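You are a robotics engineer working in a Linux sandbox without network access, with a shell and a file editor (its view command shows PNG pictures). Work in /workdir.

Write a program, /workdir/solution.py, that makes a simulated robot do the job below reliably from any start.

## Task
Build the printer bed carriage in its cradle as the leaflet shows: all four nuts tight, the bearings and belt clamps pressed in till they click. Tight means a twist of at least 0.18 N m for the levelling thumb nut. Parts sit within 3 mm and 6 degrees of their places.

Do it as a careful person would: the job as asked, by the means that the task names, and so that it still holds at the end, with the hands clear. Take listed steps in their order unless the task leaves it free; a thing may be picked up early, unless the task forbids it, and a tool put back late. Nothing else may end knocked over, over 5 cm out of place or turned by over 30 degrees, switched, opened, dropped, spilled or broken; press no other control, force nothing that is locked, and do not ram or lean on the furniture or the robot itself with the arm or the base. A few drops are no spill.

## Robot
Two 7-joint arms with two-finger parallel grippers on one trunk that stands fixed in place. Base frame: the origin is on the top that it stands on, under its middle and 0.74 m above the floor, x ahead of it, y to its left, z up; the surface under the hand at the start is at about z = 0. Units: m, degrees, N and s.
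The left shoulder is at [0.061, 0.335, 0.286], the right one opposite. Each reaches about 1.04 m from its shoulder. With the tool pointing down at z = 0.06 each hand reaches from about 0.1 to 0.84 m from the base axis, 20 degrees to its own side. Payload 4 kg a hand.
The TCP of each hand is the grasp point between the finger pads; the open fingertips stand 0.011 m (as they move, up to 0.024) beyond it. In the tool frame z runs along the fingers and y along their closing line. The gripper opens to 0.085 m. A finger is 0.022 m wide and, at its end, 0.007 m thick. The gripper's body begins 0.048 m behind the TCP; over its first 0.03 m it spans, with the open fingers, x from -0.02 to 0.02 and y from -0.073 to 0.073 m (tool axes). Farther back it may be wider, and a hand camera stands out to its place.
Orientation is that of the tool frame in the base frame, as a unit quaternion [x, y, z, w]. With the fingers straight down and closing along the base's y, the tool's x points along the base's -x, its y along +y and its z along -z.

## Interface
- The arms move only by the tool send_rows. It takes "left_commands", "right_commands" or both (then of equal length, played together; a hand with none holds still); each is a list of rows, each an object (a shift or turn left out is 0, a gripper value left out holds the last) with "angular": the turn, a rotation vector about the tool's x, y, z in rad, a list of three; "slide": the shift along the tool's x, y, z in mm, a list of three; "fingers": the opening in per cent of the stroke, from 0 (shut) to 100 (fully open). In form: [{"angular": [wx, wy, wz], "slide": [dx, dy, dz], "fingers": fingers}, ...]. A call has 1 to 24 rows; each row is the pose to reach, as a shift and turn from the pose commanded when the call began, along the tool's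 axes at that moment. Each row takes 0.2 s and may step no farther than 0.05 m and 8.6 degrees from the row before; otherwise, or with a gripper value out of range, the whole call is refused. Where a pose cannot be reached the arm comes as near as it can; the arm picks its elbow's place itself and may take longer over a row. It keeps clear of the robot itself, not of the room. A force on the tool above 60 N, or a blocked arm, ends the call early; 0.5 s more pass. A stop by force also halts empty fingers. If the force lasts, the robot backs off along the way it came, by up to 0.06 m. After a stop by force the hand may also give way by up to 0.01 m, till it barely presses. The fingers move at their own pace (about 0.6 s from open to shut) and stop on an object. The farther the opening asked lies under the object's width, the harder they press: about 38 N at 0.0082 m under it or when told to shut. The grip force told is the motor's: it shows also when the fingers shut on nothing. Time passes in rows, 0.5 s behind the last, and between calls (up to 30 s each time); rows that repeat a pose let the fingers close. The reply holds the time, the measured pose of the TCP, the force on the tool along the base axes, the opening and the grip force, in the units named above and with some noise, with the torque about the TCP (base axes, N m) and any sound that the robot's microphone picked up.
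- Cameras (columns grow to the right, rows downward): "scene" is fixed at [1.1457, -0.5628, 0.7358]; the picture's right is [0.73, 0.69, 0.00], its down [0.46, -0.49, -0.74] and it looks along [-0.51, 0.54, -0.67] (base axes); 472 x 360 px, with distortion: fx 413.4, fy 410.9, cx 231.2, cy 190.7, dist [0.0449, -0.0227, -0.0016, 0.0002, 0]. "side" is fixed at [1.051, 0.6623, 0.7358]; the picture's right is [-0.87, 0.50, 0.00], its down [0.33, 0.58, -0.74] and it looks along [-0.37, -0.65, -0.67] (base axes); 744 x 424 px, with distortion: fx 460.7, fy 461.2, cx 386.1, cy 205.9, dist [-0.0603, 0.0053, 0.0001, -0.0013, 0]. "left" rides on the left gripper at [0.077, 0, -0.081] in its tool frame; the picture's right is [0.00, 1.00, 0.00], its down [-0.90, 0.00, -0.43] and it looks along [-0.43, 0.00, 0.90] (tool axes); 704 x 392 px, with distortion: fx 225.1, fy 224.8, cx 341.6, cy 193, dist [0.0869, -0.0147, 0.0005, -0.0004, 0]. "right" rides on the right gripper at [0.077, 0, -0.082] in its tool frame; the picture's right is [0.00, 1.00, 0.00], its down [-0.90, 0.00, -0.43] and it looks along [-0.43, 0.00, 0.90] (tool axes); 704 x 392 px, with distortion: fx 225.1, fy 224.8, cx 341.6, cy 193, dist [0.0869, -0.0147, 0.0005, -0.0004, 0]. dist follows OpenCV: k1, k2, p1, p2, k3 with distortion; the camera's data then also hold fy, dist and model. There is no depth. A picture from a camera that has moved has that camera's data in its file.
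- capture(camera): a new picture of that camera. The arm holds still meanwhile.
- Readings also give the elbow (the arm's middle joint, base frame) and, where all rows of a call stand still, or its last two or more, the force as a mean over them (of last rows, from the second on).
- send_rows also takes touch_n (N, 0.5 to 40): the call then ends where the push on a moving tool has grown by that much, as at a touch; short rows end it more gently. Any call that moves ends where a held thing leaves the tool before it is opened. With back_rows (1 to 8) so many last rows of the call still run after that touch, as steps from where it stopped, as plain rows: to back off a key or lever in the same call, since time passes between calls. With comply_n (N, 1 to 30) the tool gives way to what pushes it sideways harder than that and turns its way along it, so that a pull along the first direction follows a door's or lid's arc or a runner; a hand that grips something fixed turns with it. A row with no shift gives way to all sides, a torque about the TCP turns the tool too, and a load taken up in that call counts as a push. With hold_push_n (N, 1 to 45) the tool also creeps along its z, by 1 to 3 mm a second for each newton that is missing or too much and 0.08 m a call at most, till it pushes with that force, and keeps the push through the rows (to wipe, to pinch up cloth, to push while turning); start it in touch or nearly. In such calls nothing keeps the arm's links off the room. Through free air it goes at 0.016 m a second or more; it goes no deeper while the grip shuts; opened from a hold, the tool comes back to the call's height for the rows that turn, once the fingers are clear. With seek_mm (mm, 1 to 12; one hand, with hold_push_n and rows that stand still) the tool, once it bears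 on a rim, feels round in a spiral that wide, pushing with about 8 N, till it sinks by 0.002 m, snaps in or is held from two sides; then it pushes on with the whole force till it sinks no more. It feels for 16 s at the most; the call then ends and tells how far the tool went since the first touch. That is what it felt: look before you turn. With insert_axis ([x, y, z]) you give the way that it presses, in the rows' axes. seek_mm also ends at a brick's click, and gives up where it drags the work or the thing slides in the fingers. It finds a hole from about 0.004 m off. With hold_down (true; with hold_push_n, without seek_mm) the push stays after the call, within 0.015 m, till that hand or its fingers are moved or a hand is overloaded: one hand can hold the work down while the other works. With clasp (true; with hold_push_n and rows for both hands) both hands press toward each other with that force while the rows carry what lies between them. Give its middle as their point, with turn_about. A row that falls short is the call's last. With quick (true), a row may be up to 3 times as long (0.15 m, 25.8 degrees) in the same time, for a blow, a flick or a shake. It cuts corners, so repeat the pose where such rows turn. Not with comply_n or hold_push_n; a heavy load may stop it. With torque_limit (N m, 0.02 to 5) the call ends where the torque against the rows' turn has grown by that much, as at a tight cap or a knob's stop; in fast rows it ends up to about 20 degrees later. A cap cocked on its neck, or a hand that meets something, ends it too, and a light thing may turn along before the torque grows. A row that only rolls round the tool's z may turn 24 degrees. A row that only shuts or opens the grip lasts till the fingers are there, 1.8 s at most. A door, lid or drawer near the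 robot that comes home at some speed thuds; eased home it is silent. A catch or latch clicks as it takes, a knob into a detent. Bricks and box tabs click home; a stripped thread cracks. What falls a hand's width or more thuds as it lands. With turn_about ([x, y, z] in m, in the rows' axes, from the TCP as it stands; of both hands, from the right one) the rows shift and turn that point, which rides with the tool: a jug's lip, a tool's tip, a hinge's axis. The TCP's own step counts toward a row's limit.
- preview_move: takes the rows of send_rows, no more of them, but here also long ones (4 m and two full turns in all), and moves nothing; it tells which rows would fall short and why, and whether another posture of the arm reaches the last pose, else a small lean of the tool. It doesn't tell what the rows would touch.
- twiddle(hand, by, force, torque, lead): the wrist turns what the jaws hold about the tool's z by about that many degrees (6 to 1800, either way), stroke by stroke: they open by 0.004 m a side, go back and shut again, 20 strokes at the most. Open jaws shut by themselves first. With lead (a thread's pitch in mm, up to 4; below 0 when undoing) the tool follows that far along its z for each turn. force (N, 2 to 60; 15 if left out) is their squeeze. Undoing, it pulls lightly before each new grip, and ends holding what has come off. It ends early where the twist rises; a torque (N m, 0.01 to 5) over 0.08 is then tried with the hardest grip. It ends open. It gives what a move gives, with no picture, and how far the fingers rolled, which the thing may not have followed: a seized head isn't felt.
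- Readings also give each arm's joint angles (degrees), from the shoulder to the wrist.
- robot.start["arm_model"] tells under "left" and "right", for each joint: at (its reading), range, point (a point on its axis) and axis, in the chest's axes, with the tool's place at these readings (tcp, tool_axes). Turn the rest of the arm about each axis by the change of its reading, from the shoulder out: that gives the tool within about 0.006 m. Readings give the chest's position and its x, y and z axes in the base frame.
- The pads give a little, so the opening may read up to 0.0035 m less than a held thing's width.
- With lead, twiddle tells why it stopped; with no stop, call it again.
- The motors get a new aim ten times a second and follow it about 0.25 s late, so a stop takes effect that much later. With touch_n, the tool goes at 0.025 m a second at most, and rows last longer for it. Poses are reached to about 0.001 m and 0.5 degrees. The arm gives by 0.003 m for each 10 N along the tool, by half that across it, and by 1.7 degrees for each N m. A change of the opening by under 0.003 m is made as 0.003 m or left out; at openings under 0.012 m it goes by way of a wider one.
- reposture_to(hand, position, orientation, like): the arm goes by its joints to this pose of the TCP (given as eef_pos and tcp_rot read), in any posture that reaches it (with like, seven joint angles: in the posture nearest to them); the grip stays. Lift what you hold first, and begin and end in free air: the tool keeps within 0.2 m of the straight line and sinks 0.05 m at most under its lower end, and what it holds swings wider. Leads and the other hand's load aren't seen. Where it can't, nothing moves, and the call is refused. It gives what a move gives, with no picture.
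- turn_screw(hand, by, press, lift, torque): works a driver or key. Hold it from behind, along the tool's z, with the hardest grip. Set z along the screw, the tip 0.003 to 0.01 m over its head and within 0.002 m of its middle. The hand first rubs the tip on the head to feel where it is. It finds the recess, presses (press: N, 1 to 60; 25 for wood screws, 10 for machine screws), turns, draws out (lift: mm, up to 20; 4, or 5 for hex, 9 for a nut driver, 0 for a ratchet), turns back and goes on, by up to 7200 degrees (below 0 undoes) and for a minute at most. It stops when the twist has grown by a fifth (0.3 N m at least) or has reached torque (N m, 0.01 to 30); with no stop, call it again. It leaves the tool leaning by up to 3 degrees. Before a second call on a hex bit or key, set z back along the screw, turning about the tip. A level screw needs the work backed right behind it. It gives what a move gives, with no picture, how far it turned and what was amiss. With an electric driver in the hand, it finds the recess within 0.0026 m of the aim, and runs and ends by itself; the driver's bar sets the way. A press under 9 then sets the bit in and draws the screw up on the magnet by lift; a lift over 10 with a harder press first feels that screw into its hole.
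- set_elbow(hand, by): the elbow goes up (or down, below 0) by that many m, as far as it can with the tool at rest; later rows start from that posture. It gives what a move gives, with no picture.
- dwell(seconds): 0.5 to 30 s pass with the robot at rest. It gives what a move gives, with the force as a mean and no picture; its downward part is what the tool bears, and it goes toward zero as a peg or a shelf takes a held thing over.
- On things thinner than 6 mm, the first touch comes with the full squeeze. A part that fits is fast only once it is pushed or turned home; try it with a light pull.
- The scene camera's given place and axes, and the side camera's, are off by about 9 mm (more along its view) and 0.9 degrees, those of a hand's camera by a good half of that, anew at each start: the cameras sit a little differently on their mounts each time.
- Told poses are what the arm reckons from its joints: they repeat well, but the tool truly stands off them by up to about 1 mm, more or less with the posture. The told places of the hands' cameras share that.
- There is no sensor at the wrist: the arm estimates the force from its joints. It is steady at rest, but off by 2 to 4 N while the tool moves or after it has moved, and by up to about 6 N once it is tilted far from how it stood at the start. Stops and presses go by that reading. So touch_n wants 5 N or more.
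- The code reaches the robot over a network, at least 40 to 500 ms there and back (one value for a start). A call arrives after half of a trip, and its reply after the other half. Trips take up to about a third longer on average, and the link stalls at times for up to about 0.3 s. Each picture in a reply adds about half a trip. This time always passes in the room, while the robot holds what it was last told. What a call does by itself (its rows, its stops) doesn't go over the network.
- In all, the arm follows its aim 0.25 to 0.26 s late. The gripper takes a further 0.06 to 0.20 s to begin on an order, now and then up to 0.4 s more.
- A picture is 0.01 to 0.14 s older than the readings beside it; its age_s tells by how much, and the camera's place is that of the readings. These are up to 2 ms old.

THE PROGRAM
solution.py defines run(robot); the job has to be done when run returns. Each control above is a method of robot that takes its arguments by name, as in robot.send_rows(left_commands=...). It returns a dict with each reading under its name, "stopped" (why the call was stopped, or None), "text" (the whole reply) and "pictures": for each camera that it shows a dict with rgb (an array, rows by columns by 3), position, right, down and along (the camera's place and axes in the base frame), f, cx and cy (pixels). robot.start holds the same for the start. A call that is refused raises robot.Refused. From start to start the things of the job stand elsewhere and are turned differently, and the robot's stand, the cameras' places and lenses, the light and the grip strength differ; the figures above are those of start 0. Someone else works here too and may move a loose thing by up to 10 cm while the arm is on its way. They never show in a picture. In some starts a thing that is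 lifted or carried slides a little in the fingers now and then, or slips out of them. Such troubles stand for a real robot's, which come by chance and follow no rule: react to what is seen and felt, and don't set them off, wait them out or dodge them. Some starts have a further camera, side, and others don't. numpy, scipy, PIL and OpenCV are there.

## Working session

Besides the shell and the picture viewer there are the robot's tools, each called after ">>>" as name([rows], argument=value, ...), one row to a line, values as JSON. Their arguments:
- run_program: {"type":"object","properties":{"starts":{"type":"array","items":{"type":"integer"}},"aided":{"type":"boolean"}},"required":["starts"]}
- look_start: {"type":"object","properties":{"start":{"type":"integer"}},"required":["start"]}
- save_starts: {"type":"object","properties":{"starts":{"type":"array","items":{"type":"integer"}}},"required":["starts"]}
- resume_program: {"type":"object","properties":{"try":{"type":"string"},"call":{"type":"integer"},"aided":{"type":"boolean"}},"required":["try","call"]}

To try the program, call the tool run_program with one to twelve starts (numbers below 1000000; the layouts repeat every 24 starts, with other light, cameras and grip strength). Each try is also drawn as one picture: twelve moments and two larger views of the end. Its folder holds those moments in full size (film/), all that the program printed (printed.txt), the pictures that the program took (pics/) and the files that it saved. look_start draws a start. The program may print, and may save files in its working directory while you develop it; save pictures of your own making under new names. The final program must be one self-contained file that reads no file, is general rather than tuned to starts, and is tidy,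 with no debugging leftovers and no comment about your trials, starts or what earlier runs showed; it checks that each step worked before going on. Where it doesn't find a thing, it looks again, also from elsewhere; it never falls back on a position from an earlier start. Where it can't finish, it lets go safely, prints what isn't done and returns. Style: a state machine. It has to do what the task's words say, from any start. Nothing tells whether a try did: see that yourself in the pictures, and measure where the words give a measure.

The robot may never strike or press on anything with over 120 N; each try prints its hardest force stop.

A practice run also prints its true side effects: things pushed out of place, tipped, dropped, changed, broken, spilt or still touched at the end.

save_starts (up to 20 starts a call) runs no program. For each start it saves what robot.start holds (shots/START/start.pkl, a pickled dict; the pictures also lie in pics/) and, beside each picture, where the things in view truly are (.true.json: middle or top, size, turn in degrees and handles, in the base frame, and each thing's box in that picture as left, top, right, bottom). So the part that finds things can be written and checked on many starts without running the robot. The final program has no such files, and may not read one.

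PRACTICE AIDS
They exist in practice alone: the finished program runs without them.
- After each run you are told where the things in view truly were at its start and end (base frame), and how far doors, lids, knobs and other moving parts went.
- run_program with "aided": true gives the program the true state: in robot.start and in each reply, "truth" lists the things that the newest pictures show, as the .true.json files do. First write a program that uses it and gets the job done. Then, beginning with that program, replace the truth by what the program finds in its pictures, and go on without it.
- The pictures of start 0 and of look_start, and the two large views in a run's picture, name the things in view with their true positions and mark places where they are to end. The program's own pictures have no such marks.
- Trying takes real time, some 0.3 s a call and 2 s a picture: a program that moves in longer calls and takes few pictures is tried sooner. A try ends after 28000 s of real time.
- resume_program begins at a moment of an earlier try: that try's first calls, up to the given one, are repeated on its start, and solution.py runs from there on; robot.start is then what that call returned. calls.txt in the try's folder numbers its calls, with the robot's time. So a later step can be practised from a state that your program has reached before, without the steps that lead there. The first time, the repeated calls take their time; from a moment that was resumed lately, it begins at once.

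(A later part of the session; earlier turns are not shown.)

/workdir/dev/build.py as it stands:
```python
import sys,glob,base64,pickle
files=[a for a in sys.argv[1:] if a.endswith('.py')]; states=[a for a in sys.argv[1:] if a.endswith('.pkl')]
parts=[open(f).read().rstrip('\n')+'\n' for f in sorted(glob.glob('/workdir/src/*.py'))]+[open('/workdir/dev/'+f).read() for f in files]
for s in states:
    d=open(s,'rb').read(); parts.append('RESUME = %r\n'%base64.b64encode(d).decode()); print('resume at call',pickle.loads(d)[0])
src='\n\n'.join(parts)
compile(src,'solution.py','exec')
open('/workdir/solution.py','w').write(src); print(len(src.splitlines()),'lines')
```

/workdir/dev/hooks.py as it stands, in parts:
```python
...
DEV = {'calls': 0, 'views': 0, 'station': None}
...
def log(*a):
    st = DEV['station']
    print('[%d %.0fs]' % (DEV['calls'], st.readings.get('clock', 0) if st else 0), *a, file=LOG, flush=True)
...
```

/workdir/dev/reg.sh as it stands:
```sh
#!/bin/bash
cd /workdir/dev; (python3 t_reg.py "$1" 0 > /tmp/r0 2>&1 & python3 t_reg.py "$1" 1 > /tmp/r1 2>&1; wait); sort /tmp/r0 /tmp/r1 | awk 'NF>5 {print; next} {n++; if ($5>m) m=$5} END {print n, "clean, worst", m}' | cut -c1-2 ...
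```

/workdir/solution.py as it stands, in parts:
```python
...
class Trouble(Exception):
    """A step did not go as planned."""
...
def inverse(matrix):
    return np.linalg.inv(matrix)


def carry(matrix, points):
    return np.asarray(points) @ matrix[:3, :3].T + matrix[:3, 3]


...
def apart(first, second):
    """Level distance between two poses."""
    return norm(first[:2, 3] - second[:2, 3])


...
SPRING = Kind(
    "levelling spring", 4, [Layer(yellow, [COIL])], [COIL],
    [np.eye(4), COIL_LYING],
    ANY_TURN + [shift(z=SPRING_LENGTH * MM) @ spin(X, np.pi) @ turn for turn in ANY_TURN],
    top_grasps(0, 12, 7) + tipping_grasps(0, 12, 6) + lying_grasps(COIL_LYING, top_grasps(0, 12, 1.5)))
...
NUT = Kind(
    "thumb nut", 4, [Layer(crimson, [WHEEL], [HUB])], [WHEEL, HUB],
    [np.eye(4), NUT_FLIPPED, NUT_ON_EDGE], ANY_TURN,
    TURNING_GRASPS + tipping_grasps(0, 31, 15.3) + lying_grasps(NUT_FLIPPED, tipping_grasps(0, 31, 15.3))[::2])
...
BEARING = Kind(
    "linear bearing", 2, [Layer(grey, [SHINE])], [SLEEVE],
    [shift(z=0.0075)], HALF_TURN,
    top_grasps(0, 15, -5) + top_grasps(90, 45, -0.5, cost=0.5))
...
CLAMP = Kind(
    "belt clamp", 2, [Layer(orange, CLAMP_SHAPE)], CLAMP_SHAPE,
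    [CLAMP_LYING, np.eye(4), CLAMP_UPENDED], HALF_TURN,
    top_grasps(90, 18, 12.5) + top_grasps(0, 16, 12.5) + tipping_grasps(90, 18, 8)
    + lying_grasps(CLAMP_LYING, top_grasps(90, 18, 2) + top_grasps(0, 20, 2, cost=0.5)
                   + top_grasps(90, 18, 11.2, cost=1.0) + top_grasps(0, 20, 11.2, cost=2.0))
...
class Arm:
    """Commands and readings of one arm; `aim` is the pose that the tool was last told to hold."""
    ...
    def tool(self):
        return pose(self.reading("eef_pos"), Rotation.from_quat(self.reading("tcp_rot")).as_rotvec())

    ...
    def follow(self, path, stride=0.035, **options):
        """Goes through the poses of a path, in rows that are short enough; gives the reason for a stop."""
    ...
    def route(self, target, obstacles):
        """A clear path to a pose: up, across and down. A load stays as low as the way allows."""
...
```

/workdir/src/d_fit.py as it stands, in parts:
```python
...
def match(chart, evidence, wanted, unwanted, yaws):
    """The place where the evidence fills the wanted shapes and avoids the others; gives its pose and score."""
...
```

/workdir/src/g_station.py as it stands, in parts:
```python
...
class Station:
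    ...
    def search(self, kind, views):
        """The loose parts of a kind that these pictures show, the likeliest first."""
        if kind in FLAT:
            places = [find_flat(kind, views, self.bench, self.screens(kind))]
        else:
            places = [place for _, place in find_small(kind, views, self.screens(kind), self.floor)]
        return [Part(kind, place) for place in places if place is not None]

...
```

```bash
cd /workdir && cat > dev/x_dropC.py <<'E'
import os
MAX_TROUBLES = 20
RNG = np.random.default_rng(zlib.crc32(os.getcwd().encode()) + int(time.time() * 1000) % 100000)
QUOTA = [{NUT: 3, CLAMP: 2}, {SPRING: 1, BEARING: 3, CLAMP: 1}, {NUT: 1, BEARING: 1, CLAMP: 3}][RNG.integers(3)]
_travel = Arm.travel
def _drop_travel(self, target, obstacles):
    job = DEV['job']; hold = job.hold
    if (hold and hold.arm is self and len(self.load) and QUOTA.get(hold.part.kind) and apart(self.tool, target) > 0.1 and DEV['state'] != 'recover'
            and job.troubles < 2 and RNG.random() < (0.4 if hold.part.kind is SPRING else 0.7)):
        QUOTA[hold.part.kind] -= 1
        path = self.route(target, obstacles)
        k = max(1, int(RNG.uniform(0.1, 1) * (len(path) - 3)))
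        self.follow(path[:k]); self.follow(path[k:k + 3], fingers=self.opening + 0.012)
        log('INJECTED DROP', hold.part.kind.name, self.tool[:3, 3] * 1e3, 'in cradle frame', carry(inverse(self.station.cradle), self.tool[:3, 3]) * 1e3)
        raise Trouble('injected drop')
    _travel(self, target, obstacles)
Arm.travel = _drop_travel
PATIENCE = 5
E
python3 dev/build.py hooks.py x_job.py x_dropC.py && cd /tmp/imp && python3 -c "
exec(open('/workdir/solution.py').read()); print('ok')"
```

```text
2062 lines
ok
```

>>> run_program(starts=[96,98,99,101,102,106,107,109,111,112,115,117], aided=true)

```text
start 96: the program ran to its end; ended at 3511 s after 1662 calls; force stops 0; side effects: none; picture: runs/028_start96/film.png
truly, at the start (base frame, m): heated bed middle [0.745, -0.249, 0.017], turned 92.0 degrees; levelling spring middle [0.621, -0.111, 0.01], turned -41.0 degrees; levelling spring middle [0.575, 0.116, 0.01], turned -86.0 degrees; levelling spring middle [0.595, -0.251, 0.01], turned 16.0 degrees; levelling spring middle [0.542, -0.29, 0.01], turned -25.0 degrees; carriage plate middle [0.687, 0.358, 0.009], turned 1.0 degrees; levelling thumb nut middle [0.493, 0.234, 0.007], turned 101.0 degrees; levelling thumb nut middle [0.474, 0.076, 0.007], turned 55.0 degrees; levelling thumb nut middle [0.498, 0.39, 0.007], turned -35.0 degrees; levelling thumb nut middle [0.517, 0.164, 0.007], turned 167.0 degrees; linear bearing middle [0.472, -0.034, 0.008], turned 153.0 degrees; belt clamp middle [0.839, 0.19, 0.008], turned 72.0 degrees; linear bearing middle [0.491, -0.374, 0.008], turned 101.0 degrees; belt clamp middle [0.565, -0.025, 0.008], turned -10.0 degrees; leaflet middle [0.288, 0.066, 0.133], turned 91.0 degrees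; bearing rest middle [0.505, -0.145, 0.006], turned 90.0 degrees
truly, at the end (base frame, m): 
Not done: belt clamp, 1 of 2 fitted.

start 98: the program ran to its end; ended at 2088 s after 964 calls; force stops 0; side effects: none; picture: runs/028_start98/film.png
truly, at the start (base frame, m): heated bed middle [0.686, -0.161, 0.017], turned 92.0 degrees; levelling spring middle [0.58, -0.115, 0.01], turned 68.0 degrees; levelling spring middle [0.371, -0.213, 0.01], turned 155.0 degrees; levelling spring middle [0.543, -0.146, 0.01], turned 163.0 degrees; levelling spring middle [0.523, -0.014, 0.01], turned 179.0 degrees; carriage plate middle [0.709, 0.357, 0.009], turned -6.0 degrees; levelling thumb nut middle [0.553, 0.25, 0.007], turned -105.0 degrees; levelling thumb nut middle [0.663, 0.222, 0.007], turned -166.0 degrees; levelling thumb nut middle [0.513, 0.386, 0.007], turned -122.0 degrees; levelling thumb nut middle [0.452, 0.451, 0.007], turned 102.0 degrees; linear bearing middle [0.487, 0.276, 0.008], turned -166.0 degrees; belt clamp middle [0.714, 0.209, 0.008], turned 64.0 degrees; linear bearing middle [0.488, 0.17, 0.008], turned 46.0 degrees; belt clamp middle [0.549, 0.448, 0.008], turned -47.0 degrees; bearing rest middle [0.455, -0.145, 0.006], turned 90.0 degrees; leaflet middle [0.265, 0.083, 0.133], turned 86.0 degrees
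truly, at the end (base frame, m): heated bed middle [0.619, 0.167, 0.034], turned 34.0 degrees; levelling spring middle [0.514, 0.171, 0.03], turned -49.0 degrees; levelling spring middle [0.725, 0.162, 0.03], turned 9.0 degrees; levelling spring middle [0.584, 0.068, 0.03], turned 24.0 degrees; levelling spring middle [0.654, 0.268, 0.03], turned 34.0 degrees; carriage plate middle [0.62, 0.168, 0.049], turned 34.0 degrees; levelling thumb nut middle [0.654, 0.267, 0.05], turned 118.0 degrees; levelling thumb nut middle [0.495, 0.092, 0.007], turned -58.0 degrees; levelling thumb nut middle [0.584, 0.067, 0.05], turned -21.0 degrees; levelling thumb nut middle [0.725, 0.163, 0.052], turned 170.0 degrees; linear bearing middle [0.487, 0.276, 0.008], turned -166.0 degrees; belt clamp middle [0.714, 0.209, 0.008], turned 64.0 degrees; linear bearing middle [0.488, 0.17, 0.008], turned 46.0 degrees; belt clamp middle [0.549, 0.448, 0.008], turned -47.0 degrees; small stock carton middle [0.21, 0.47, 0.045], turned 90.0 degrees; small stock carton middle [0.21, 0.71, 0.045], turned 87.0 degrees
Not done: thumb nut, 2 of 4 fitted.
Not done: linear bearing, 0 of 2 fitted.
Not done: belt clamp, 0 of 2 fitted.

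start 99: the program ran to its end; ended at 3337 s after 1444 calls; force stops 0; side effects: bc bearing0 on the floor; picture: runs/028_start99/film.png
truly, at the start (base frame, m): heated bed middle [0.762, -0.301, 0.017], turned 99.0 degrees; levelling spring middle [0.499, -0.328, 0.01], turned -110.0 degrees; levelling spring middle [0.747, -0.162, 0.01], turned -67.0 degrees; levelling spring middle [0.533, -0.013, 0.01], turned 179.0 degrees; levelling spring middle [0.584, 0.035, 0.01], turned 130.0 degrees; carriage plate middle [0.722, 0.193, 0.009], turned -7.0 degrees; levelling thumb nut middle [0.465, -0.11, 0.007], turned 132.0 degrees; levelling thumb nut middle [0.806, 0.002, 0.007], turned 175.0 degrees; levelling thumb nut middle [0.487, -0.002, 0.007], turned 95.0 degrees; levelling thumb nut middle [0.792, 0.343, 0.007], turned -63.0 degrees; linear bearing middle [0.604, -0.305, 0.008], turned 104.0 degrees; belt clamp middle [0.515, 0.218, 0.008], turned -78.0 degrees; linear bearing middle [0.575, -0.121, 0.008], turned 91.0 degrees; belt clamp middle [0.447, 0.347, 0.008], turned -88.0 degrees; bearing rest middle [0.505, -0.245, 0.006], turned 90.0 degrees; leaflet middle [0.292, -0.027, 0.133], turned 89.0 degrees
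truly, at the end (base frame, m): heated bed middle [0.69, -0.03, 0.027], turned 89.0 degrees; levelling spring middle [0.755, 0.054, 0.023], turned 176.0 degrees; levelling spring middle [0.753, -0.116, 0.023], turned -172.0 degrees; levelling spring middle [0.627, -0.115, 0.023], turned 90.0 degrees; levelling spring middle [0.629, 0.056, 0.023], turned 98.0 degrees; carriage plate middle [0.691, -0.031, 0.042], turned 89.0 degrees; levelling thumb nut middle [0.626, -0.115, 0.043], turned 77.0 degrees; levelling thumb nut middle [0.752, -0.116, 0.043], turned -179.0 degrees; levelling thumb nut middle [0.628, 0.055, 0.043], turned 12.0 degrees; levelling thumb nut middle [0.754, 0.054, 0.043], turned -117.0 degrees; linear bearing middle [-0.511, 0.587, -0.732], turned 129.0 degrees; belt clamp middle [0.515, 0.218, 0.008], turned -78.0 degrees; linear bearing middle [0.735, -0.031, 0.048], turned 89.0 degrees; belt clamp middle [0.447, 0.347, 0.008], turned -88.0 degrees; small stock carton middle [0.26, 0.61, 0.045], turned 87.0 degrees; small stock carton middle [0.26, 0.37, 0.045], turned 90.0 degrees
Not done: linear bearing, 1 of 2 fitted.
Not done: belt clamp, 0 of 2 fitted.

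start 101: the program ran to its end; ended at 4287 s after 1794 calls; force stops 0; side effects: none; picture: runs/028_start101/film.png
truly, at the start (base frame, m): heated bed middle [0.764, -0.263, 0.017], turned -15.0 degrees; levelling spring middle [0.55, -0.013, 0.01], turned -81.0 degrees; levelling spring middle [0.567, -0.18, 0.01], turned -28.0 degrees; levelling spring middle [0.616, -0.18, 0.01], turned 70.0 degrees; levelling spring middle [0.684, -0.434, 0.01], turned 9.0 degrees; carriage plate middle [0.72, 0.32, 0.009], turned 92.0 degrees; levelling thumb nut middle [0.587, 0.335, 0.007], turned 155.0 degrees; levelling thumb nut middle [0.555, 0.054, 0.007], turned 14.0 degrees; levelling thumb nut middle [0.448, 0.226, 0.007], turned -4.0 degrees; levelling thumb nut middle [0.483, 0.281, 0.007], turned -93.0 degrees; linear bearing middle [0.743, -0.013, 0.018], turned -173.0 degrees; belt clamp middle [0.642, 0.177, 0.008], turned 166.0 degrees; linear bearing middle [0.527, -0.31, 0.008], turned -178.0 degrees; belt clamp middle [0.725, 0.132, 0.008], turned 168.0 degrees; leaflet middle [0.39, -0.073, 0.133], turned 89.0 degrees; bearing rest middle [0.555, -0.245, 0.006], turned 90.0 degrees
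truly, at the end (base frame, m): heated bed middle [0.74, -0.03, 0.027], turned -91.0 degrees; levelling spring middle [0.804, 0.055, 0.023], turned -71.0 degrees; levelling spring middle [0.677, 0.055, 0.023], turned -75.0 degrees; levelling spring middle [0.677, -0.114, 0.023], turned -8.0 degrees; levelling spring middle [0.803, -0.116, 0.023], turned 20.0 degrees; carriage plate middle [0.74, -0.031, 0.042], turned 89.0 degrees; levelling thumb nut middle [0.804, 0.054, 0.043], turned 137.0 degrees; levelling thumb nut middle [0.802, -0.116, 0.043], turned -75.0 degrees; levelling thumb nut middle [0.678, 0.055, 0.043], turned -137.0 degrees; levelling thumb nut middle [0.676, -0.115, 0.043], turned 164.0 degrees; linear bearing middle [0.696, -0.03, 0.048], turned -91.0 degrees; belt clamp middle [0.74, -0.054, 0.047], turned -91.0 degrees; linear bearing middle [0.784, -0.031, 0.048], turned -91.0 degrees; belt clamp middle [0.718, -0.053, 0.05], turned 89.0 degrees; small stock carton middle [0.31, 0.61, 0.045], turned 87.0 degrees; small stock carton middle [0.31, 0.37, 0.045], turned 90.0 degrees
Not done: belt clamp, 1 of 2 fitted.

start 102: the program ran to its end; ended at 2931 s after 1402 calls; force stops 0; side effects: bc nut1 on the floor; picture: runs/028_start102/film.png
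truly, at the start (base frame, m): heated bed middle [0.709, -0.235, 0.017], turned -74.0 degrees; levelling spring middle [0.527, -0.005, 0.01], turned -104.0 degrees; levelling spring middle [0.541, -0.344, 0.01], turned -17.0 degrees; levelling spring middle [0.562, -0.13, 0.01], turned 104.0 degrees; levelling spring middle [0.826, 0.019, 0.01], turned -42.0 degrees; carriage plate middle [0.663, 0.359, 0.009], turned 67.0 degrees; levelling thumb nut middle [0.53, 0.185, 0.007], turned -73.0 degrees; levelling thumb nut middle [0.771, 0.171, 0.007], turned -45.0 degrees; levelling thumb nut middle [0.441, 0.43, 0.007], turned -106.0 degrees; levelling thumb nut middle [0.485, 0.115, 0.007], turned -118.0 degrees; linear bearing middle [0.679, 0.035, 0.018], turned -116.0 degrees; belt clamp middle [0.476, 0.217, 0.008], turned 8.0 degrees; linear bearing middle [0.477, -0.025, 0.008], turned -168.0 degrees; belt clamp middle [0.515, 0.347, 0.008], turned 4.0 degrees; leaflet middle [0.303, 0.006, 0.133], turned 88.0 degrees; bearing rest middle [0.505, -0.195, 0.006], turned 90.0 degrees
truly, at the end (base frame, m): heated bed middle [0.69, 0.02, 0.027], turned -91.0 degrees; levelling spring middle [0.628, 0.105, 0.023], turned 165.0 degrees; levelling spring middle [0.755, 0.104, 0.023], turned -47.0 degrees; levelling spring middle [0.627, -0.065, 0.023], turned 44.0 degrees; levelling spring middle [0.753, -0.067, 0.023], turned -96.0 degrees; carriage plate middle [0.691, 0.02, 0.042], turned 89.0 degrees; levelling thumb nut middle [0.752, -0.066, 0.043], turned -83.0 degrees; levelling thumb nut middle [2.062, 1.154, -0.725], turned 56.0 degrees; levelling thumb nut middle [0.754, 0.104, 0.043], turned 61.0 degrees; levelling thumb nut middle [0.628,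 0.106, 0.043], turned 159.0 degrees; linear bearing middle [0.45, 0.039, 0.008], turned 160.0 degrees; belt clamp middle [0.476, 0.217, 0.008], turned 8.0 degrees; linear bearing middle [0.477, -0.025, 0.008], turned -168.0 degrees; belt clamp middle [0.515, 0.347, 0.008], turned 4.0 degrees; small stock carton middle [0.26, 0.66, 0.045], turned 87.0 degrees; small stock carton middle [0.26, 0.42, 0.045], turned 90.0 degrees
Not done: thumb nut, 3 of 4 fitted.
Not done: linear bearing, 0 of 2 fitted.
Not done: belt clamp, 0 of 2 fitted.

start 106: the program ran to its end; ended at 4391 s after 2075 calls; force stops 0; side effects: none; picture: runs/028_start106/film.png
truly, at the start (base frame, m): heated bed middle [0.74, -0.341, 0.017], turned -1.0 degrees; levelling spring middle [0.521, -0.108, 0.01], turned -70.0 degrees; levelling spring middle [0.439, -0.116, 0.01], turned 74.0 degrees; levelling spring middle [0.803, -0.19, 0.01], turned 105.0 degrees; levelling spring middle [0.518, -0.454, 0.01], turned -6.0 degrees; carriage plate middle [0.73, 0.262, 0.009], turned -56.0 degrees; levelling thumb nut middle [0.548, 0.15, 0.007], turned -7.0 degrees; levelling thumb nut middle [0.663, 0.095, 0.007], turned -60.0 degrees; levelling thumb nut middle [0.477, 0.36, 0.007], turned -108.0 degrees; levelling thumb nut middle [0.54, 0.327, 0.007], turned -6.0 degrees; linear bearing middle [0.744, -0.056, 0.018], turned 82.0 degrees; belt clamp middle [0.438, 0.041, 0.008], turned 122.0 degrees; linear bearing middle [0.49, -0.204, 0.008], turned -16.0 degrees; belt clamp middle [0.749, 0.094, 0.008], turned -64.0 degrees; leaflet middle [0.294, -0.149, 0.133], turned 89.0 degrees; bearing rest middle [0.505, -0.295, 0.006], turned 90.0 degrees
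truly, at the end (base frame, m): heated bed middle [0.691, -0.08, 0.027], turned 90.0 degrees; levelling spring middle [0.628, 0.005, 0.023], turned 20.0 degrees; levelling spring middle [0.628, -0.165, 0.023], turned -138.0 degrees; levelling spring middle [0.753, -0.166, 0.023], turned 62.0 degrees; levelling spring middle [0.754, 0.005, 0.023], turned -55.0 degrees; carriage plate middle [0.691, -0.081, 0.042], turned -90.0 degrees; levelling thumb nut middle [0.754, 0.005, 0.043], turned -46.0 degrees; levelling thumb nut middle [0.628, 0.005, 0.043], turned -174.0 degrees; levelling thumb nut middle [0.754, -0.165, 0.043], turned -115.0 degrees; levelling thumb nut middle [0.628, -0.165, 0.043], turned -121.0 degrees; linear bearing middle [0.735, -0.081, 0.048], turned 90.0 degrees; belt clamp middle [0.691, -0.104, 0.047], turned 89.0 degrees; linear bearing middle [0.647, -0.081, 0.048], turned 90.0 degrees; belt clamp middle [0.666, -0.137, 0.021], turned 89.0 degrees; small stock carton middle [0.26, 0.56, 0.045], turned 87.0 degrees; tapered face pane middle [0.568, 0.726, 0.08], turned 86.0 degrees
Trouble: the right arm did not arrive: it fell short.
Not done: belt clamp, 1 of 2 fitted.

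start 107: the program ran to its end; ended at 3050 s after 1453 calls; force stops 0; side effects: none; picture: runs/028_start107/film.png
truly, at the start (base frame, m): heated bed middle [0.769, -0.197, 0.017], turned 176.0 degrees; levelling spring middle [0.556, -0.358, 0.01], turned -149.0 degrees; levelling spring middle [0.753, -0.059, 0.01], turned -152.0 degrees; levelling spring middle [0.692, -0.318, 0.01], turned 153.0 degrees; levelling spring middle [0.538, -0.052, 0.01], turned -71.0 degrees; carriage plate middle [0.572, 0.55, 0.009], turned 148.0 degrees; levelling thumb nut middle [0.435, 0.271, 0.007], turned 109.0 degrees; levelling thumb nut middle [0.817, 0.469, 0.007], turned -27.0 degrees; levelling thumb nut middle [0.762, 0.244, 0.007], turned 116.0 degrees; levelling thumb nut middle [0.549, 0.392, 0.007], turned -123.0 degrees; linear bearing middle [0.623, 0.24, 0.008], turned 152.0 degrees; belt clamp middle [0.578, 0.103, 0.008], turned 161.0 degrees; linear bearing middle [0.442, 0.095, 0.008], turned 23.0 degrees; belt clamp middle [0.571, 0.038, 0.008], turned -95.0 degrees; leaflet middle [0.293, 0.077, 0.133], turned 90.0 degrees; bearing rest middle [0.505, -0.145, 0.006], turned 90.0 degrees
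truly, at the end (base frame, m): heated bed middle [0.69, 0.07, 0.027], turned -91.0 degrees; levelling spring middle [0.753, 0.154, 0.023], turned -163.0 degrees; levelling spring middle [0.627, 0.155, 0.023], turned -149.0 degrees; levelling spring middle [0.627, -0.014, 0.023], turned 167.0 degrees; levelling spring middle [0.751, -0.015, 0.023], turned 168.0 degrees; carriage plate middle [0.689, 0.07, 0.042], turned 89.0 degrees; levelling thumb nut middle [0.752, -0.016, 0.043], turned 32.0 degrees; levelling thumb nut middle [0.754, 0.154, 0.043], turned -59.0 degrees; levelling thumb nut middle [0.628, 0.156, 0.043], turned 116.0 degrees; levelling thumb nut middle [0.626, -0.014, 0.043], turned 175.0 degrees; linear bearing middle [0.645, 0.071, 0.048], turned 89.0 degrees; belt clamp middle [0.578, 0.103, 0.008], turned 161.0 degrees; linear bearing middle [0.664, 0.049, 0.045], turned 90.0 degrees; belt clamp middle [0.569, 0.041, 0.008], turned -112.0 degrees; small stock carton middle [0.26, 0.47, 0.045], turned 90.0 degrees; small stock carton middle [0.26, 0.71, 0.045], turned 87.0 degrees
Not done: linear bearing, 1 of 2 fitted.
Not done: belt clamp, 0 of 2 fitted.

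start 109: the program ran to its end; ended at 3432 s after 1508 calls; force stops 0; side effects: none; picture: runs/028_start109/film.png
truly, at the start (base frame, m): heated bed middle [0.734, -0.333, 0.017], turned 0.0 degrees; levelling spring middle [0.472, -0.234, 0.01], turned 130.0 degrees; levelling spring middle [0.539, -0.153, 0.01], turned -149.0 degrees; levelling spring middle [0.823, -0.115, 0.01], turned -70.0 degrees; levelling spring middle [0.582, -0.375, 0.01], turned 82.0 degrees; carriage plate middle [0.753, 0.178, 0.009], turned 146.0 degrees; levelling thumb nut middle [0.658, 0.34, 0.007], turned -22.0 degrees; levelling thumb nut middle [0.479, -0.023, 0.007], turned 51.0 degrees; levelling thumb nut middle [0.559, 0.233, 0.007], turned -122.0 degrees; levelling thumb nut middle [0.544, 0.105, 0.007], turned 95.0 degrees; linear bearing middle [0.669, -0.476, 0.008], turned 153.0 degrees; belt clamp middle [0.573, -0.104, 0.008], turned 82.0 degrees; linear bearing middle [0.567, -0.235, 0.008], turned -161.0 degrees; belt clamp middle [0.557, 0.018, 0.008], turned -19.0 degrees; bearing rest middle [0.505, -0.295, 0.006], turned 90.0 degrees; leaflet middle [0.307, -0.16, 0.133], turned 89.0 degrees
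truly, at the end (base frame, m): heated bed middle [0.69, -0.08, 0.027], turned -90.0 degrees; levelling spring middle [0.627, -0.165, 0.023], turned -4.0 degrees; levelling spring middle [0.629, 0.005, 0.023], turned 151.0 degrees; levelling spring middle [0.753, -0.165, 0.023], turned -130.0 degrees; levelling spring middle [0.755, 0.004, 0.023], turned 53.0 degrees; carriage plate middle [0.691, -0.08, 0.042], turned 90.0 degrees; levelling thumb nut middle [0.626, -0.165, 0.043], turned 83.0 degrees; levelling thumb nut middle [0.752, -0.166, 0.043], turned -58.0 degrees; levelling thumb nut middle [0.754, 0.004, 0.043], turned -36.0 degrees; levelling thumb nut middle [0.628, 0.005, 0.043], turned -15.0 degrees; linear bearing middle [0.735, -0.081, 0.048], turned 90.0 degrees; belt clamp middle [0.691, -0.103, 0.047], turned 90.0 degrees; linear bearing middle [0.647, -0.08, 0.048], turned -90.0 degrees; belt clamp middle [0.691, -0.057, 0.047], turned 90.0 degrees; small stock carton middle [0.26, 0.56, 0.045], turned 87.0 degrees; tapered face pane middle [0.568, 0.726, 0.08], turned 86.0 degrees
The bed carriage is built.

start 111: the program ran to its end; ended at 4015 s after 1722 calls; force stops 0; side effects: none; picture: runs/028_start111/film.png
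truly, at the start (base frame, m): heated bed middle [0.77, -0.295, 0.017], turned -95.0 degrees; levelling spring middle [0.671, -0.123, 0.01], turned 154.0 degrees; levelling spring middle [0.543, -0.009, 0.01], turned 32.0 degrees; levelling spring middle [0.59, -0.253, 0.01], turned -103.0 degrees; levelling spring middle [0.745, -0.136, 0.01], turned 127.0 degrees; carriage plate middle [0.721, 0.254, 0.009], turned 106.0 degrees; levelling thumb nut middle [0.454, -0.081, 0.007], turned -130.0 degrees; levelling thumb nut middle [0.657, 0.413, 0.007], turned -152.0 degrees; levelling thumb nut middle [0.568, 0.12, 0.007], turned -119.0 degrees; levelling thumb nut middle [0.502, 0.28, 0.007], turned -34.0 degrees; linear bearing middle [0.547, -0.309, 0.008], turned -37.0 degrees; belt clamp middle [0.436, 0.265, 0.008], turned 1.0 degrees; linear bearing middle [0.716, 0.03, 0.018], turned 66.0 degrees; belt clamp middle [0.477, 0.068, 0.008], turned -114.0 degrees; leaflet middle [0.302, 0.003, 0.133], turned 91.0 degrees; bearing rest middle [0.505, -0.195, 0.006], turned 90.0 degrees
truly, at the end (base frame, m): heated bed middle [0.69, 0.02, 0.027], turned -91.0 degrees; levelling spring middle [0.752, -0.066, 0.023], turned 108.0 degrees; levelling spring middle [0.627, 0.106, 0.023], turned 62.0 degrees; levelling spring middle [0.754, 0.105, 0.023], turned -135.0 degrees; levelling spring middle [0.626, -0.064, 0.023], turned 9.0 degrees; carriage plate middle [0.69, 0.021, 0.042], turned 89.0 degrees; levelling thumb nut middle [0.626, -0.065, 0.043], turned -70.0 degrees; levelling thumb nut middle [0.754, 0.104, 0.043], turned 116.0 degrees; levelling thumb nut middle [0.752, -0.066, 0.043], turned -105.0 degrees; levelling thumb nut middle [0.628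, 0.105, 0.043], turned -18.0 degrees; linear bearing middle [0.668, -0.077, 0.021], turned -41.0 degrees; belt clamp middle [0.436, 0.265, 0.008], turned 1.0 degrees; linear bearing middle [0.646, 0.021, 0.048], turned -91.0 degrees; belt clamp middle [0.477, 0.068, 0.008], turned -114.0 degrees; small stock carton middle [0.26, 0.66, 0.045], turned 87.0 degrees; small stock carton middle [0.26, 0.42, 0.045], turned 90.0 degrees
Not done: linear bearing, 1 of 2 fitted.
Not done: belt clamp, 0 of 2 fitted.

start 112: the program ran to its end; ended at 916 s after 447 calls; force stops 0; side effects: none; picture: runs/028_start112/film.png
truly, at the start (base frame, m): heated bed middle [0.709, -0.363, 0.017], turned 78.0 degrees; levelling spring middle [0.523, -0.289, 0.01], turned 95.0 degrees; levelling spring middle [0.536, -0.245, 0.01], turned -131.0 degrees; levelling spring middle [0.752, -0.045, 0.01], turned 88.0 degrees; levelling spring middle [0.524, -0.198, 0.01], turned -67.0 degrees; carriage plate middle [0.668, 0.233, 0.009], turned 18.0 degrees; levelling thumb nut middle [0.494, 0.141, 0.007], turned 35.0 degrees; levelling thumb nut middle [0.501, 0.423, 0.007], turned 68.0 degrees; levelling thumb nut middle [0.442, 0.337, 0.007], turned 52.0 degrees; levelling thumb nut middle [0.57, 0.394, 0.007], turned -11.0 degrees; linear bearing middle [0.472, 0.048, 0.008], turned 149.0 degrees; belt clamp middle [0.43, 0.255, 0.008], turned -108.0 degrees; linear bearing middle [0.42, -0.415, 0.008], turned 137.0 degrees; belt clamp middle [0.436, -0.068, 0.008], turned -127.0 degrees; bearing rest middle [0.455, -0.245, 0.006], turned 90.0 degrees; leaflet middle [0.241, 0.006, 0.133], turned 91.0 degrees
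truly, at the end (base frame, m): heated bed middle [0.64, -0.03, 0.027], turned 90.0 degrees; levelling spring middle [0.704, 0.056, 0.023], turned 31.0 degrees; levelling spring middle [0.578, -0.114, 0.023], turned 155.0 degrees; levelling spring middle [0.704, -0.115, 0.023], turned 18.0 degrees; levelling spring middle [0.578, 0.056, 0.023], turned -130.0 degrees; carriage plate middle [0.641, -0.03, 0.042], turned 90.0 degrees; levelling thumb nut middle [0.646, -0.012, 0.054], turned 2.0 degrees; levelling thumb nut middle [0.501, 0.423, 0.007], turned 68.0 degrees; levelling thumb nut middle [0.442, 0.337, 0.007], turned 52.0 degrees; levelling thumb nut middle [0.57, 0.394, 0.007], turned -11.0 degrees; linear bearing middle [0.472, 0.048, 0.008], turned 149.0 degrees; belt clamp middle [0.43, 0.255, 0.008], turned -108.0 degrees; linear bearing middle [0.42, -0.415, 0.008], turned 137.0 degrees; belt clamp middle [0.436, -0.068, 0.008], turned -127.0 degrees; small stock carton middle [0.21, 0.61, 0.045], turned 87.0 degrees; tapered face pane middle [0.518, 0.776, 0.08], turned 86.0 degrees
Not done: thumb nut, 0 of 4 fitted.
Not done: linear bearing, 0 of 2 fitted.
Not done: belt clamp, 0 of 2 fitted.

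start 115: the program ran to its end; ended at 3382 s after 1475 calls; force stops 0; side effects: none; picture: runs/028_start115/film.png
truly, at the start (base frame, m): heated bed middle [0.769, -0.35, 0.017], turned 93.0 degrees; levelling spring middle [0.564, -0.415, 0.01], turned 103.0 degrees; levelling spring middle [0.543, -0.192, 0.01], turned -149.0 degrees; levelling spring middle [0.573, -0.271, 0.01], turned 75.0 degrees; levelling spring middle [0.665, -0.511, 0.01], turned 165.0 degrees; carriage plate middle [0.747, 0.145, 0.009], turned -11.0 degrees; levelling thumb nut middle [0.692, 0.324, 0.007], turned -121.0 degrees; levelling thumb nut middle [0.505, 0.263, 0.007], turned 42.0 degrees; levelling thumb nut middle [0.506, 0.117, 0.007], turned 84.0 degrees; levelling thumb nut middle [0.567, 0.047, 0.007], turned 78.0 degrees; linear bearing middle [0.52, -0.05, 0.008], turned -118.0 degrees; belt clamp middle [0.517, 0.174, 0.008], turned 36.0 degrees; linear bearing middle [0.596, -0.197, 0.017], turned 172.0 degrees; belt clamp middle [0.52, 0.06, 0.008], turned -44.0 degrees; bearing rest middle [0.505, -0.295, 0.006], turned 90.0 degrees; leaflet middle [0.303, 0.011, 0.133], turned 88.0 degrees
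truly, at the end (base frame, m): heated bed middle [0.69, -0.08, 0.027], turned 89.0 degrees; levelling spring middle [0.754, 0.005, 0.023], turned -176.0 degrees; levelling spring middle [0.627, -0.165, 0.023], turned 65.0 degrees; levelling spring middle [0.629, 0.005, 0.023], turned -3.0 degrees; levelling spring middle [0.752, -0.166, 0.023], turned 72.0 degrees; carriage plate middle [0.69, -0.08, 0.042], turned -91.0 degrees; levelling thumb nut middle [0.626, -0.164, 0.043], turned 145.0 degrees; levelling thumb nut middle [0.628, 0.006, 0.043], turned -103.0 degrees; levelling thumb nut middle [0.754, 0.004, 0.043], turned 100.0 degrees; levelling thumb nut middle [0.752, -0.166, 0.043], turned -33.0 degrees; linear bearing middle [0.646, -0.079, 0.048], turned -91.0 degrees; belt clamp middle [0.517, 0.174, 0.008], turned 36.0 degrees; linear bearing middle [0.703, -0.043, 0.021], turned 169.0 degrees; belt clamp middle [0.568, 0.113, 0.008], turned -53.0 degrees; small stock carton middle [0.26, 0.56, 0.045], turned 87.0 degrees; tapered face pane middle [0.568, 0.726, 0.08], turned 86.0 degrees
Not done: linear bearing, 1 of 2 fitted.
Not done: belt clamp, 0 of 2 fitted.

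start 117: the program ran to its end; ended at 2875 s after 1350 calls; force stops 0; side effects: none; picture: runs/028_start117/film.png
truly, at the start (base frame, m): heated bed middle [0.718, -0.383, 0.017], turned 85.0 degrees; levelling spring middle [0.443, -0.188, 0.01], turned 89.0 degrees; levelling spring middle [0.551, -0.105, 0.01], turned 173.0 degrees; levelling spring middle [0.711, -0.149, 0.01], turned -84.0 degrees; levelling spring middle [0.52, -0.287, 0.01], turned -127.0 degrees; carriage plate middle [0.761, 0.293, 0.009], turned 82.0 degrees; levelling thumb nut middle [0.612, 0.226, 0.007], turned 71.0 degrees; levelling thumb nut middle [0.507, 0.15, 0.007], turned 167.0 degrees; levelling thumb nut middle [0.631, 0.163, 0.007], turned 16.0 degrees; levelling thumb nut middle [0.711, 0.458, 0.007], turned 176.0 degrees; linear bearing middle [0.784, 0.046, 0.017], turned 70.0 degrees; belt clamp middle [0.616, 0.474, 0.008], turned 58.0 degrees; linear bearing middle [0.676, -0.226, 0.008], turned -81.0 degrees; belt clamp middle [0.629, 0.342, 0.008], turned 156.0 degrees; bearing rest middle [0.505, -0.195, 0.006], turned 90.0 degrees; leaflet middle [0.319, 0.049, 0.133], turned 91.0 degrees
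truly, at the end (base frame, m): heated bed middle [0.69, 0.02, 0.027], turned 89.0 degrees; levelling spring middle [0.755, 0.104, 0.023], turned 13.0 degrees; levelling spring middle [0.751, -0.067, 0.023], turned 101.0 degrees; levelling spring middle [0.626, -0.064, 0.023], turned -143.0 degrees; levelling spring middle [0.628, 0.106, 0.023], turned -174.0 degrees; carriage plate middle [0.691, 0.02, 0.042], turned 89.0 degrees; levelling thumb nut middle [0.752, -0.066, 0.043], turned -29.0 degrees; levelling thumb nut middle [0.754, 0.104, 0.043], turned -150.0 degrees; levelling thumb nut middle [0.628, 0.074, 0.02], turned 9.0 degrees; levelling thumb nut middle [0.628, 0.106, 0.043], turned 52.0 degrees; linear bearing middle [0.428, -0.341, 0.008], turned 0.0 degrees; belt clamp middle [0.616, 0.474, 0.008], turned 58.0 degrees; linear bearing middle [0.676, -0.226, 0.008], turned -81.0 degrees; belt clamp middle [0.629, 0.342, 0.008], turned 156.0 degrees; small stock carton middle [0.26, 0.66, 0.045], turned 87.0 degrees; small stock carton middle [0.26, 0.42, 0.045], turned 90.0 degrees
Not done: thumb nut, 3 of 4 fitted.
Not done: linear bearing, 0 of 2 fitted.
Not done: belt clamp, 0 of 2 fitted.
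```

```bash
cd /workdir && cat > dev/drops.py <<'E'
import glob,sys,re
for d in sorted(glob.glob(f'/workdir/runs/{sys.argv[1]}*'),key=lambda d:int(d.split('start')[1])):
    L=open(d+'/log.txt').read().split('\n'); print('==',d.split('/')[-1]); want=None; last=None
    for l in L:
        if 'INJECTED' in l:
            want=l.split('DROP ')[1].split(' [')[0].split()[-1][:3]; print('  ',l.split(']')[0]+']','DROP',want,re.sub(r'\.\d*','',l.split('DROP')[1][l.split('DROP')[1].index('['):]).replace('in cradle frame',''),end=' ')
        elif ' STOCK ' in l and want: st=[x for x in l.split()[3:] if x.startswith(want)]
        elif ' TRUE ' in l and want:
            tr=[x for x in l.split()[3:] if x.startswith(want) and not re.search(r',(43/0|4[78]/[0-4]|23/0)\)',x)]
            print('found',' '.join(x[3:] for x in st),'true',' '.join(x[3:] for x in tr)); want=None
        elif 'TROUBLE' in l and 'injected' not in l:
            t=l.split('TROUBLE ')[1][:70]
            if t!=last: print('      ',l.split(']')[0]+']',t)
            last=t
        elif 'Error' in l: print('      ',l)
E
python3 dev/drops.py 028
```

```text
== 028_start96
       [69 139s] the right arm did not arrive: stopped in row 4 (right hand): the held 
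       [142 299s] the levelling spring is not where it should be
       [305 620s] the left arm did not arrive: stopped in row 3 (left hand): the held th
   [422 844s] DROP nut [612 154  89]  [84 77 89 ] found (497,390,7/0) (473,77,7/0) (492,234,6/0) (565,163,7/0) true (474,76,7/0) (493,234,7/0) (498,390,7/0) (566,161,7/0)
   [1007 2180s] DROP bea [617  44  95]  [-25  72   95 ] found (491,-374,8/0) (490,-21,8/0) true (491,-374,8/0) (491,-20,8/45)
   [1158 2473s] DROP cla [536 336  57]  [267 153  57 ] found (838,190,8/89) (503,340,8/90) true (504,339,9/90) (839,190,8/90)
   [1279 2704s] DROP cla [536   6  73]  [-63 153  73 ] found (461,-18,10/179) (837,190,8/89) true (461,-17,10/180) (839,190,8/90)
       [1427 2999s] the fingers missed the belt clamp
== 028_start98
       [189 365s] the left arm did not arrive: stopped in row 9 (left hand): the held th
   [347 657s] DROP nut [560  74  96]  [ 5  80 96 ] found (597,115,44/0) (514,387,7/0) (453,452,6/0) (554,250,7/0) true (452,451,7/0) (513,386,7/0) (553,250,7/0) (596,115,44/0)
   [396 764s] DROP nut [505  42  68 ]  [-27 135  68  ] found (514,387,7/0) (453,452,6/0) (554,250,7/0) (511,72,7/0) true (452,451,7/0) (511,72,7/0) (513,386,7/0) (553,250,7/0)
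   [728 1516s] DROP nut [601   90  92]  [20 39 92 ] found (495,92,7/0) (452,452,6/0) true (452,451,7/0) (495,92,7/0)
       [819 1745s] the hand was stopped while it turned a nut
       [851 1819s] the thumb nut is not where it should be
       [891 1911s] the belt clamp is not where it should be
       [920 1982s] no hand can take the thumb nut to its place
       [961 2079s] the belt clamp is not where it should be
== 028_start99
   [229 487s] DROP spr [732   1  85]  [ 32 -42  85 ] found  true 
   [1002 2314s] DROP bea [609 -78  99]  [-48  80  99 ] found (604,-305,8/0) (580,-115,8/0) true (581,-115,8/22) (604,-305,8/0)
   [1047 2418s] DROP bea [652 -89  94]  [-59   36  94 ] found (581,-115,8/0) true (-511,587,-732/98) (581,-115,8/22)
       [1156 2650s] no linear bearing is in sight
== 028_start101
   [82 196s] DROP bea [585 185  59]  [214  154  59 ] found (629,147,7/0) (527,-309,7/0) true (527,-310,8/0) (630,146,8/1)
   [238 547s] DROP spr [721 -78  82]  [-49  18  82 ] found (683,-433,10/0) true (684,-434,10/0) (687,-78,19/90)
   [1186 2807s] DROP bea [ 637 -197   74]  [-168  101   74 ] found (698,-305,8/0) true (698,-305,8/116)
   [1234 2918s] DROP bea [ 748 -203   72]  [-173   -8   72 ] found (725,-251,8/0) true (725,-252,8/81)
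   [1333 3139s] DROP cla [700 -80  92]  [-51  39  92 ] found (642,177,10/0) true (642,177,8/90) (719,-52,50/144)
       [1470 3468s] no camera can be brought close
== 028_start102
       [87 189s] the right arm did not arrive: stopped in row 7 (right hand): the held 
       [121 278s] the linear bearing is not where it should be
       [351 734s] the left arm did not arrive: stopped in row 10 (left hand): the held t
   [472 960s] DROP nut [748  44  99]  [ 24 -58  99 ] found (441,431,6/0) (531,185,6/0) (486,115,7/0) true (441,430,7/0) (485,115,7/0) (530,185,7/0) (2062,1154,-725/90)
   [798 1677s] DROP nut [736 168  83]  [148 -45  83 ] found (729,230,7/0) true (728,230,7/0) (2062,1154,-725/90)
       [842 1767s] the left arm did not arrive: stopped in row 18 (left hand): the held t
       [1105 2300s] no thumb nut is in sight
== 028_start106
       [290 560s] the carriage plate is not where it should be
   [487 1004s] DROP nut [664  19  97]  [100  25  97 ] found (540,327,7/0) (631,63,7/0) (478,360,6/0) true (477,360,7/0) (540,327,7/0) (630,64,7/0)
   [537 1111s] DROP nut [552 233  56]  [313 138  56 ] found (552,284,7/0) (478,360,6/0) (631,63,7/0) true (477,360,7/0) (552,283,7/0) (630,64,7/0)
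   [746 1578s] DROP nut [ 651 -150   90]  [-70  39  90 ] found (552,283,6/0) (644,-145,44/179) true (552,283,7/0) (644,-145,43/180)
       [1022 2154s] the left arm did not arrive: stopped (left hand): the held thing left 
   [1417 2951s] DROP cla [510 238  67]  [318 179  67 ] found (438,40,8/90) (465,265,10/179) true (438,41,8/90) (464,266,10/180)
       [1477 3086s] the belt clamp does not go in
       [1558 3266s] the right arm did not arrive: it fell short
       [1738 3637s] no camera can be brought close
== 028_start107
   [111 220s] DROP spr [591  44   73]  [-25   98  73 ] found (691,-318,10/0) (555,-358,10/0) (752,-60,10/0) (591,37,16/89) true (556,-358,10/0) (592,37,15/89) (692,-318,10/0) (753,-59,10/0)
       [238 461s] the heated bed is not where it should be
       [1000 2120s] the linear bearing is not where it should be
   [1049 2214s] DROP bea [522  72  66 ]  [  2 167  66  ] found (702,284,7/0) (502,69,7/0) true (502,69,8/51) (702,284,8/112)
   [1138 2394s] DROP bea [674  62  106]  [ -7  15 106 ] found  true (645,71,48/112) (664,49,45/98)
       [1200 2519s] no linear bearing is in sight
== 028_start109
   [551 1272s] DROP nut [742  37  84]  [117  -53  84 ] found (658,341,7/0) (689,64,7/179) true (658,340,7/0) (689,65,7/180)
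   [600 1384s] DROP nut [740 100  83]  [180 -50  83] found (681,141,7/179) (690,63,7/179) true (680,142,7/180) (689,65,7/180)
   [884 2023s] DROP nut [ 582 -161    66]  [-80 107  66 ] found (574,-280,7/179) true (574,-281,7/180)
   [1225 2797s] DROP cla [503 -59  59]  [ 20 186  59 ] found (552,-75,10/179) (557,16,10/179) true (552,-73,8/90) (557,18,8/90)
   [1277 2919s] DROP cla [461 -88  64]  [ -8 228  64 ] found (424,-62,10/179) (551,-75,10/179) true (423,-61,10/180) (552,-73,8/90)
       [1412 3221s] the left arm did not arrive: stopped in row 8 (left hand): the arm was
== 028_start111
   [86 208s] DROP bea [643  81  60]  [61 46 60 ] found (668,67,17/0) (547,-309,7/0) true (547,-309,8/0) (668,67,18/13)
       [197 444s] the right arm did not arrive: stopped in row 7 (right hand): the held 
       [367 832s] the left arm did not arrive: stopped in row 5 (left hand): the held th
   [411 936s] DROP spr [705 -21  75]  [-41 -16  75 ] found  true (712,-38,19/90)
       [552 1256s] the heated bed is not where it should be
   [1277 2960s] DROP bea [ 641 -103   93 ]  [-123   48   93  ] found (649,-140,7/0) (530,399,8/0) true (530,399,8/0) (649,-140,8/154)
   [1373 3180s] DROP bea [728   6   99]  [-13 -38  99 ] found  true (668,-77,21/140)
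       [1443 3341s] the linear bearing is not where it should be
== 028_start112
   [289 543s] DROP nut [673 -59  98 ]  [-29 -33   98  ] found (441,338,7/0) (571,395,6/0) (502,424,6/0) (647,-16,52/89) true (442,337,7/0) (501,423,7/0) (570,394,7/0) (646,-12,54/17)
       [321 613s] no hand can take the thumb nut to its place
== 028_start115
   [231 494s] DROP spr [ 752 -163   96]  [-83   -62  96 ] found (665,-512,10/0) (723,-229,6/89) true (665,-511,10/0) (723,-228,6/90)
       [526 1178s] the thumb nut does not go on its stud
   [1012 2328s] DROP bea [577 -56  69]  [ 23 113    69 ] found (566,-66,8/0) (470,0,7/0) true (470,1,8/0) (566,-65,8/103)
   [1069 2466s] DROP bea [544 -22  71]  [ 58   145  71 ] found (566,-65,8/0) (524,-15,7/0) true (524,-15,8/49) (566,-65,8/103)
   [1160 2652s] DROP bea [714 -71  92]  [  9 -23  92 ] found  true (646,-79,48/102) (703,-43,21/12)
       [1225 2800s] no linear bearing is in sight
== 028_start117
       [192 367s] the left arm did not arrive: stopped in row 4 (left hand): the held th
   [389 740s] DROP nut [644  126  80]  [107  44   80 ] found (712,459,6/0) (506,150,7/0) (612,227,7/0) (638,192,7/179) true (507,150,7/0) (612,226,7/0) (637,192,7/180) (711,458,7/0)
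   [594 1205s] DROP nut [ 640 -210   66]  [-230   48   66 ] found (583,-119,6/0) (712,459,6/0) (506,150,7/0) true (507,150,7/0) (585,-119,7/0) (711,458,7/0)
   [647 1320s] DROP nut [626   96  84]  [76 62  84 ] found (712,460,6/0) (506,150,7/0) (616,69,25/89) true (507,150,7/0) (621,74,22/171) (711,458,7/0)
       [678 1394s] no hand can take the thumb nut to its place
       [1071 2254s] no thumb nut is in sight
       [1152 2432s] the thumb nut is not where it should be
```

```bash
cd /workdir && cat > dev/nat.py <<'E'
import glob,sys,re
for d in sorted(glob.glob('/workdir/runs/0[23]*'),key=lambda d:(d.split('/')[-1][:3],int(d.split('start')[1]))):
    try: L=open(d+'/log.txt').read().split('\n')
    except Exception: continue
    out=[]; n=0; t0=0; carried=0; inj=False
    for i,l in enumerate(L):
        m=re.match(r'\[(\d+) (\d+)s\]',l)
        if not m: continue
        t=int(m.group(2))
        if ' PLAN ' in l: kind=l.split('PLAN ')[1].split(' right')[0].split(' left')[0].split()[-1]; w=re.search(r' (w\d+) lean (\S+)',l).groups(); first=True; n+=1
        if ' sight ' in l and first: t0=t; first=False
        if 'TROUBLE' in l and ('left the tool' in l or 'slipped' in l): out.append('%s#%d %s/%s +%ds'%(kind,n,*w,t-t0))
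    g=max([int(m) for l in L for m in re.findall(r' g(\d+) ',l)] or [0])
    print(d.split('/')[-1],'g',g,'moves',n,' | '.join(out))
E
python3 dev/nat.py
```

```text
020_start1 g 38 moves 14 
020_start2 g 40 moves 19 
020_start3 g 38 moves 6 
020_start4 g 37 moves 12 
020_start5 g 29 moves 13 
020_start6 g 28 moves 7 
020_start7 g 35 moves 16 
020_start8 g 36 moves 18 
021_start5 g 28 moves 2 
022_start5 g 28 moves 2 
023_start9 g 36 moves 24 
023_start10 g 30 moves 18 
023_start11 g 35 moves 20 
023_start12 g 34 moves 19 
023_start13 g 35 moves 20 spring#3 w12/0 +5s
023_start14 g 38 moves 21 spring#4 w12/15 +8s
023_start15 g 38 moves 22 
023_start16 g 28 moves 19 
023_start17 g 43 moves 17 
023_start18 g 38 moves 17 
025_start19 g 30 moves 12 
025_start20 g 39 moves 11 
025_start21 g 46 moves 11 
025_start22 g 44 moves 10 
025_start23 g 39 moves 9 
025_start24 g 38 moves 10 
025_start31 g 44 moves 18 
025_start33 g 27 moves 12 spring#5 w12/15 +8s
026_start25 g 38 moves 11 
026_start27 g 34 moves 15 nut#12 w31/0 +5s
026_start29 g 41 moves 11 bed#2 w31/15 +9s
026_start37 g 32 moves 14 
026_start39 g 32 moves 11 
026_start42 g 41 moves 14 plate#7 w67/15 +2s
026_start46 g 40 moves 10 
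026_start55 g 34 moves 14 
026_start57 g 38 moves 24 
026_start58 g 45 moves 22 
027_start65 g 34 moves 17 
027_start66 g 39 moves 21 bed#1 w31/23 +5s | bed#2 w31/11 +5s | bearing#15 w45/-30 +5s
027_start68 g 35 moves 19 
027_start70 g 37 moves 17 
027_start71 g 39 moves 20 bed#1 w31/0 +2s | bearing#13 w15/-8 +6s
027_start73 g 28 moves 18 
027_start76 g 33 moves 17 
027_start79 g 41 moves 22 bearing#16 w15/-8 +5s
027_start80 g 40 moves 18 
027_start81 g 38 moves 21 bed#1 w22/7 +4s | nut#11 w31/0 +4s
027_start84 g 30 moves 20 
027_start86 g 35 moves 19 spring#2 w12/0 +1s
028_start96 g 39 moves 30 bed#1 w31/15 +2s | spring#6 w12/-40 +3s
028_start98 g 41 moves 14 spring#4 w12/0 +4s
028_start99 g 30 moves 16 
028_start101 g 35 moves 22 
028_start102 g 30 moves 17 bearing#1 w15/7 +4s | spring#7 w12/30 +4s | nut#14 w31/15 +6s
028_start106 g 28 moves 30 nut#19 w31/-45 +8s
028_start107 g 35 moves 18 
028_start109 g 45 moves 29 
028_start111 g 40 moves 21 spring#4 w12/8 +4s | spring#8 w12/23 +4s
028_start112 g 40 moves 7 
028_start115 g 45 moves 18 
028_start117 g 44 moves 14 spring#4 w12/0 +3s
```

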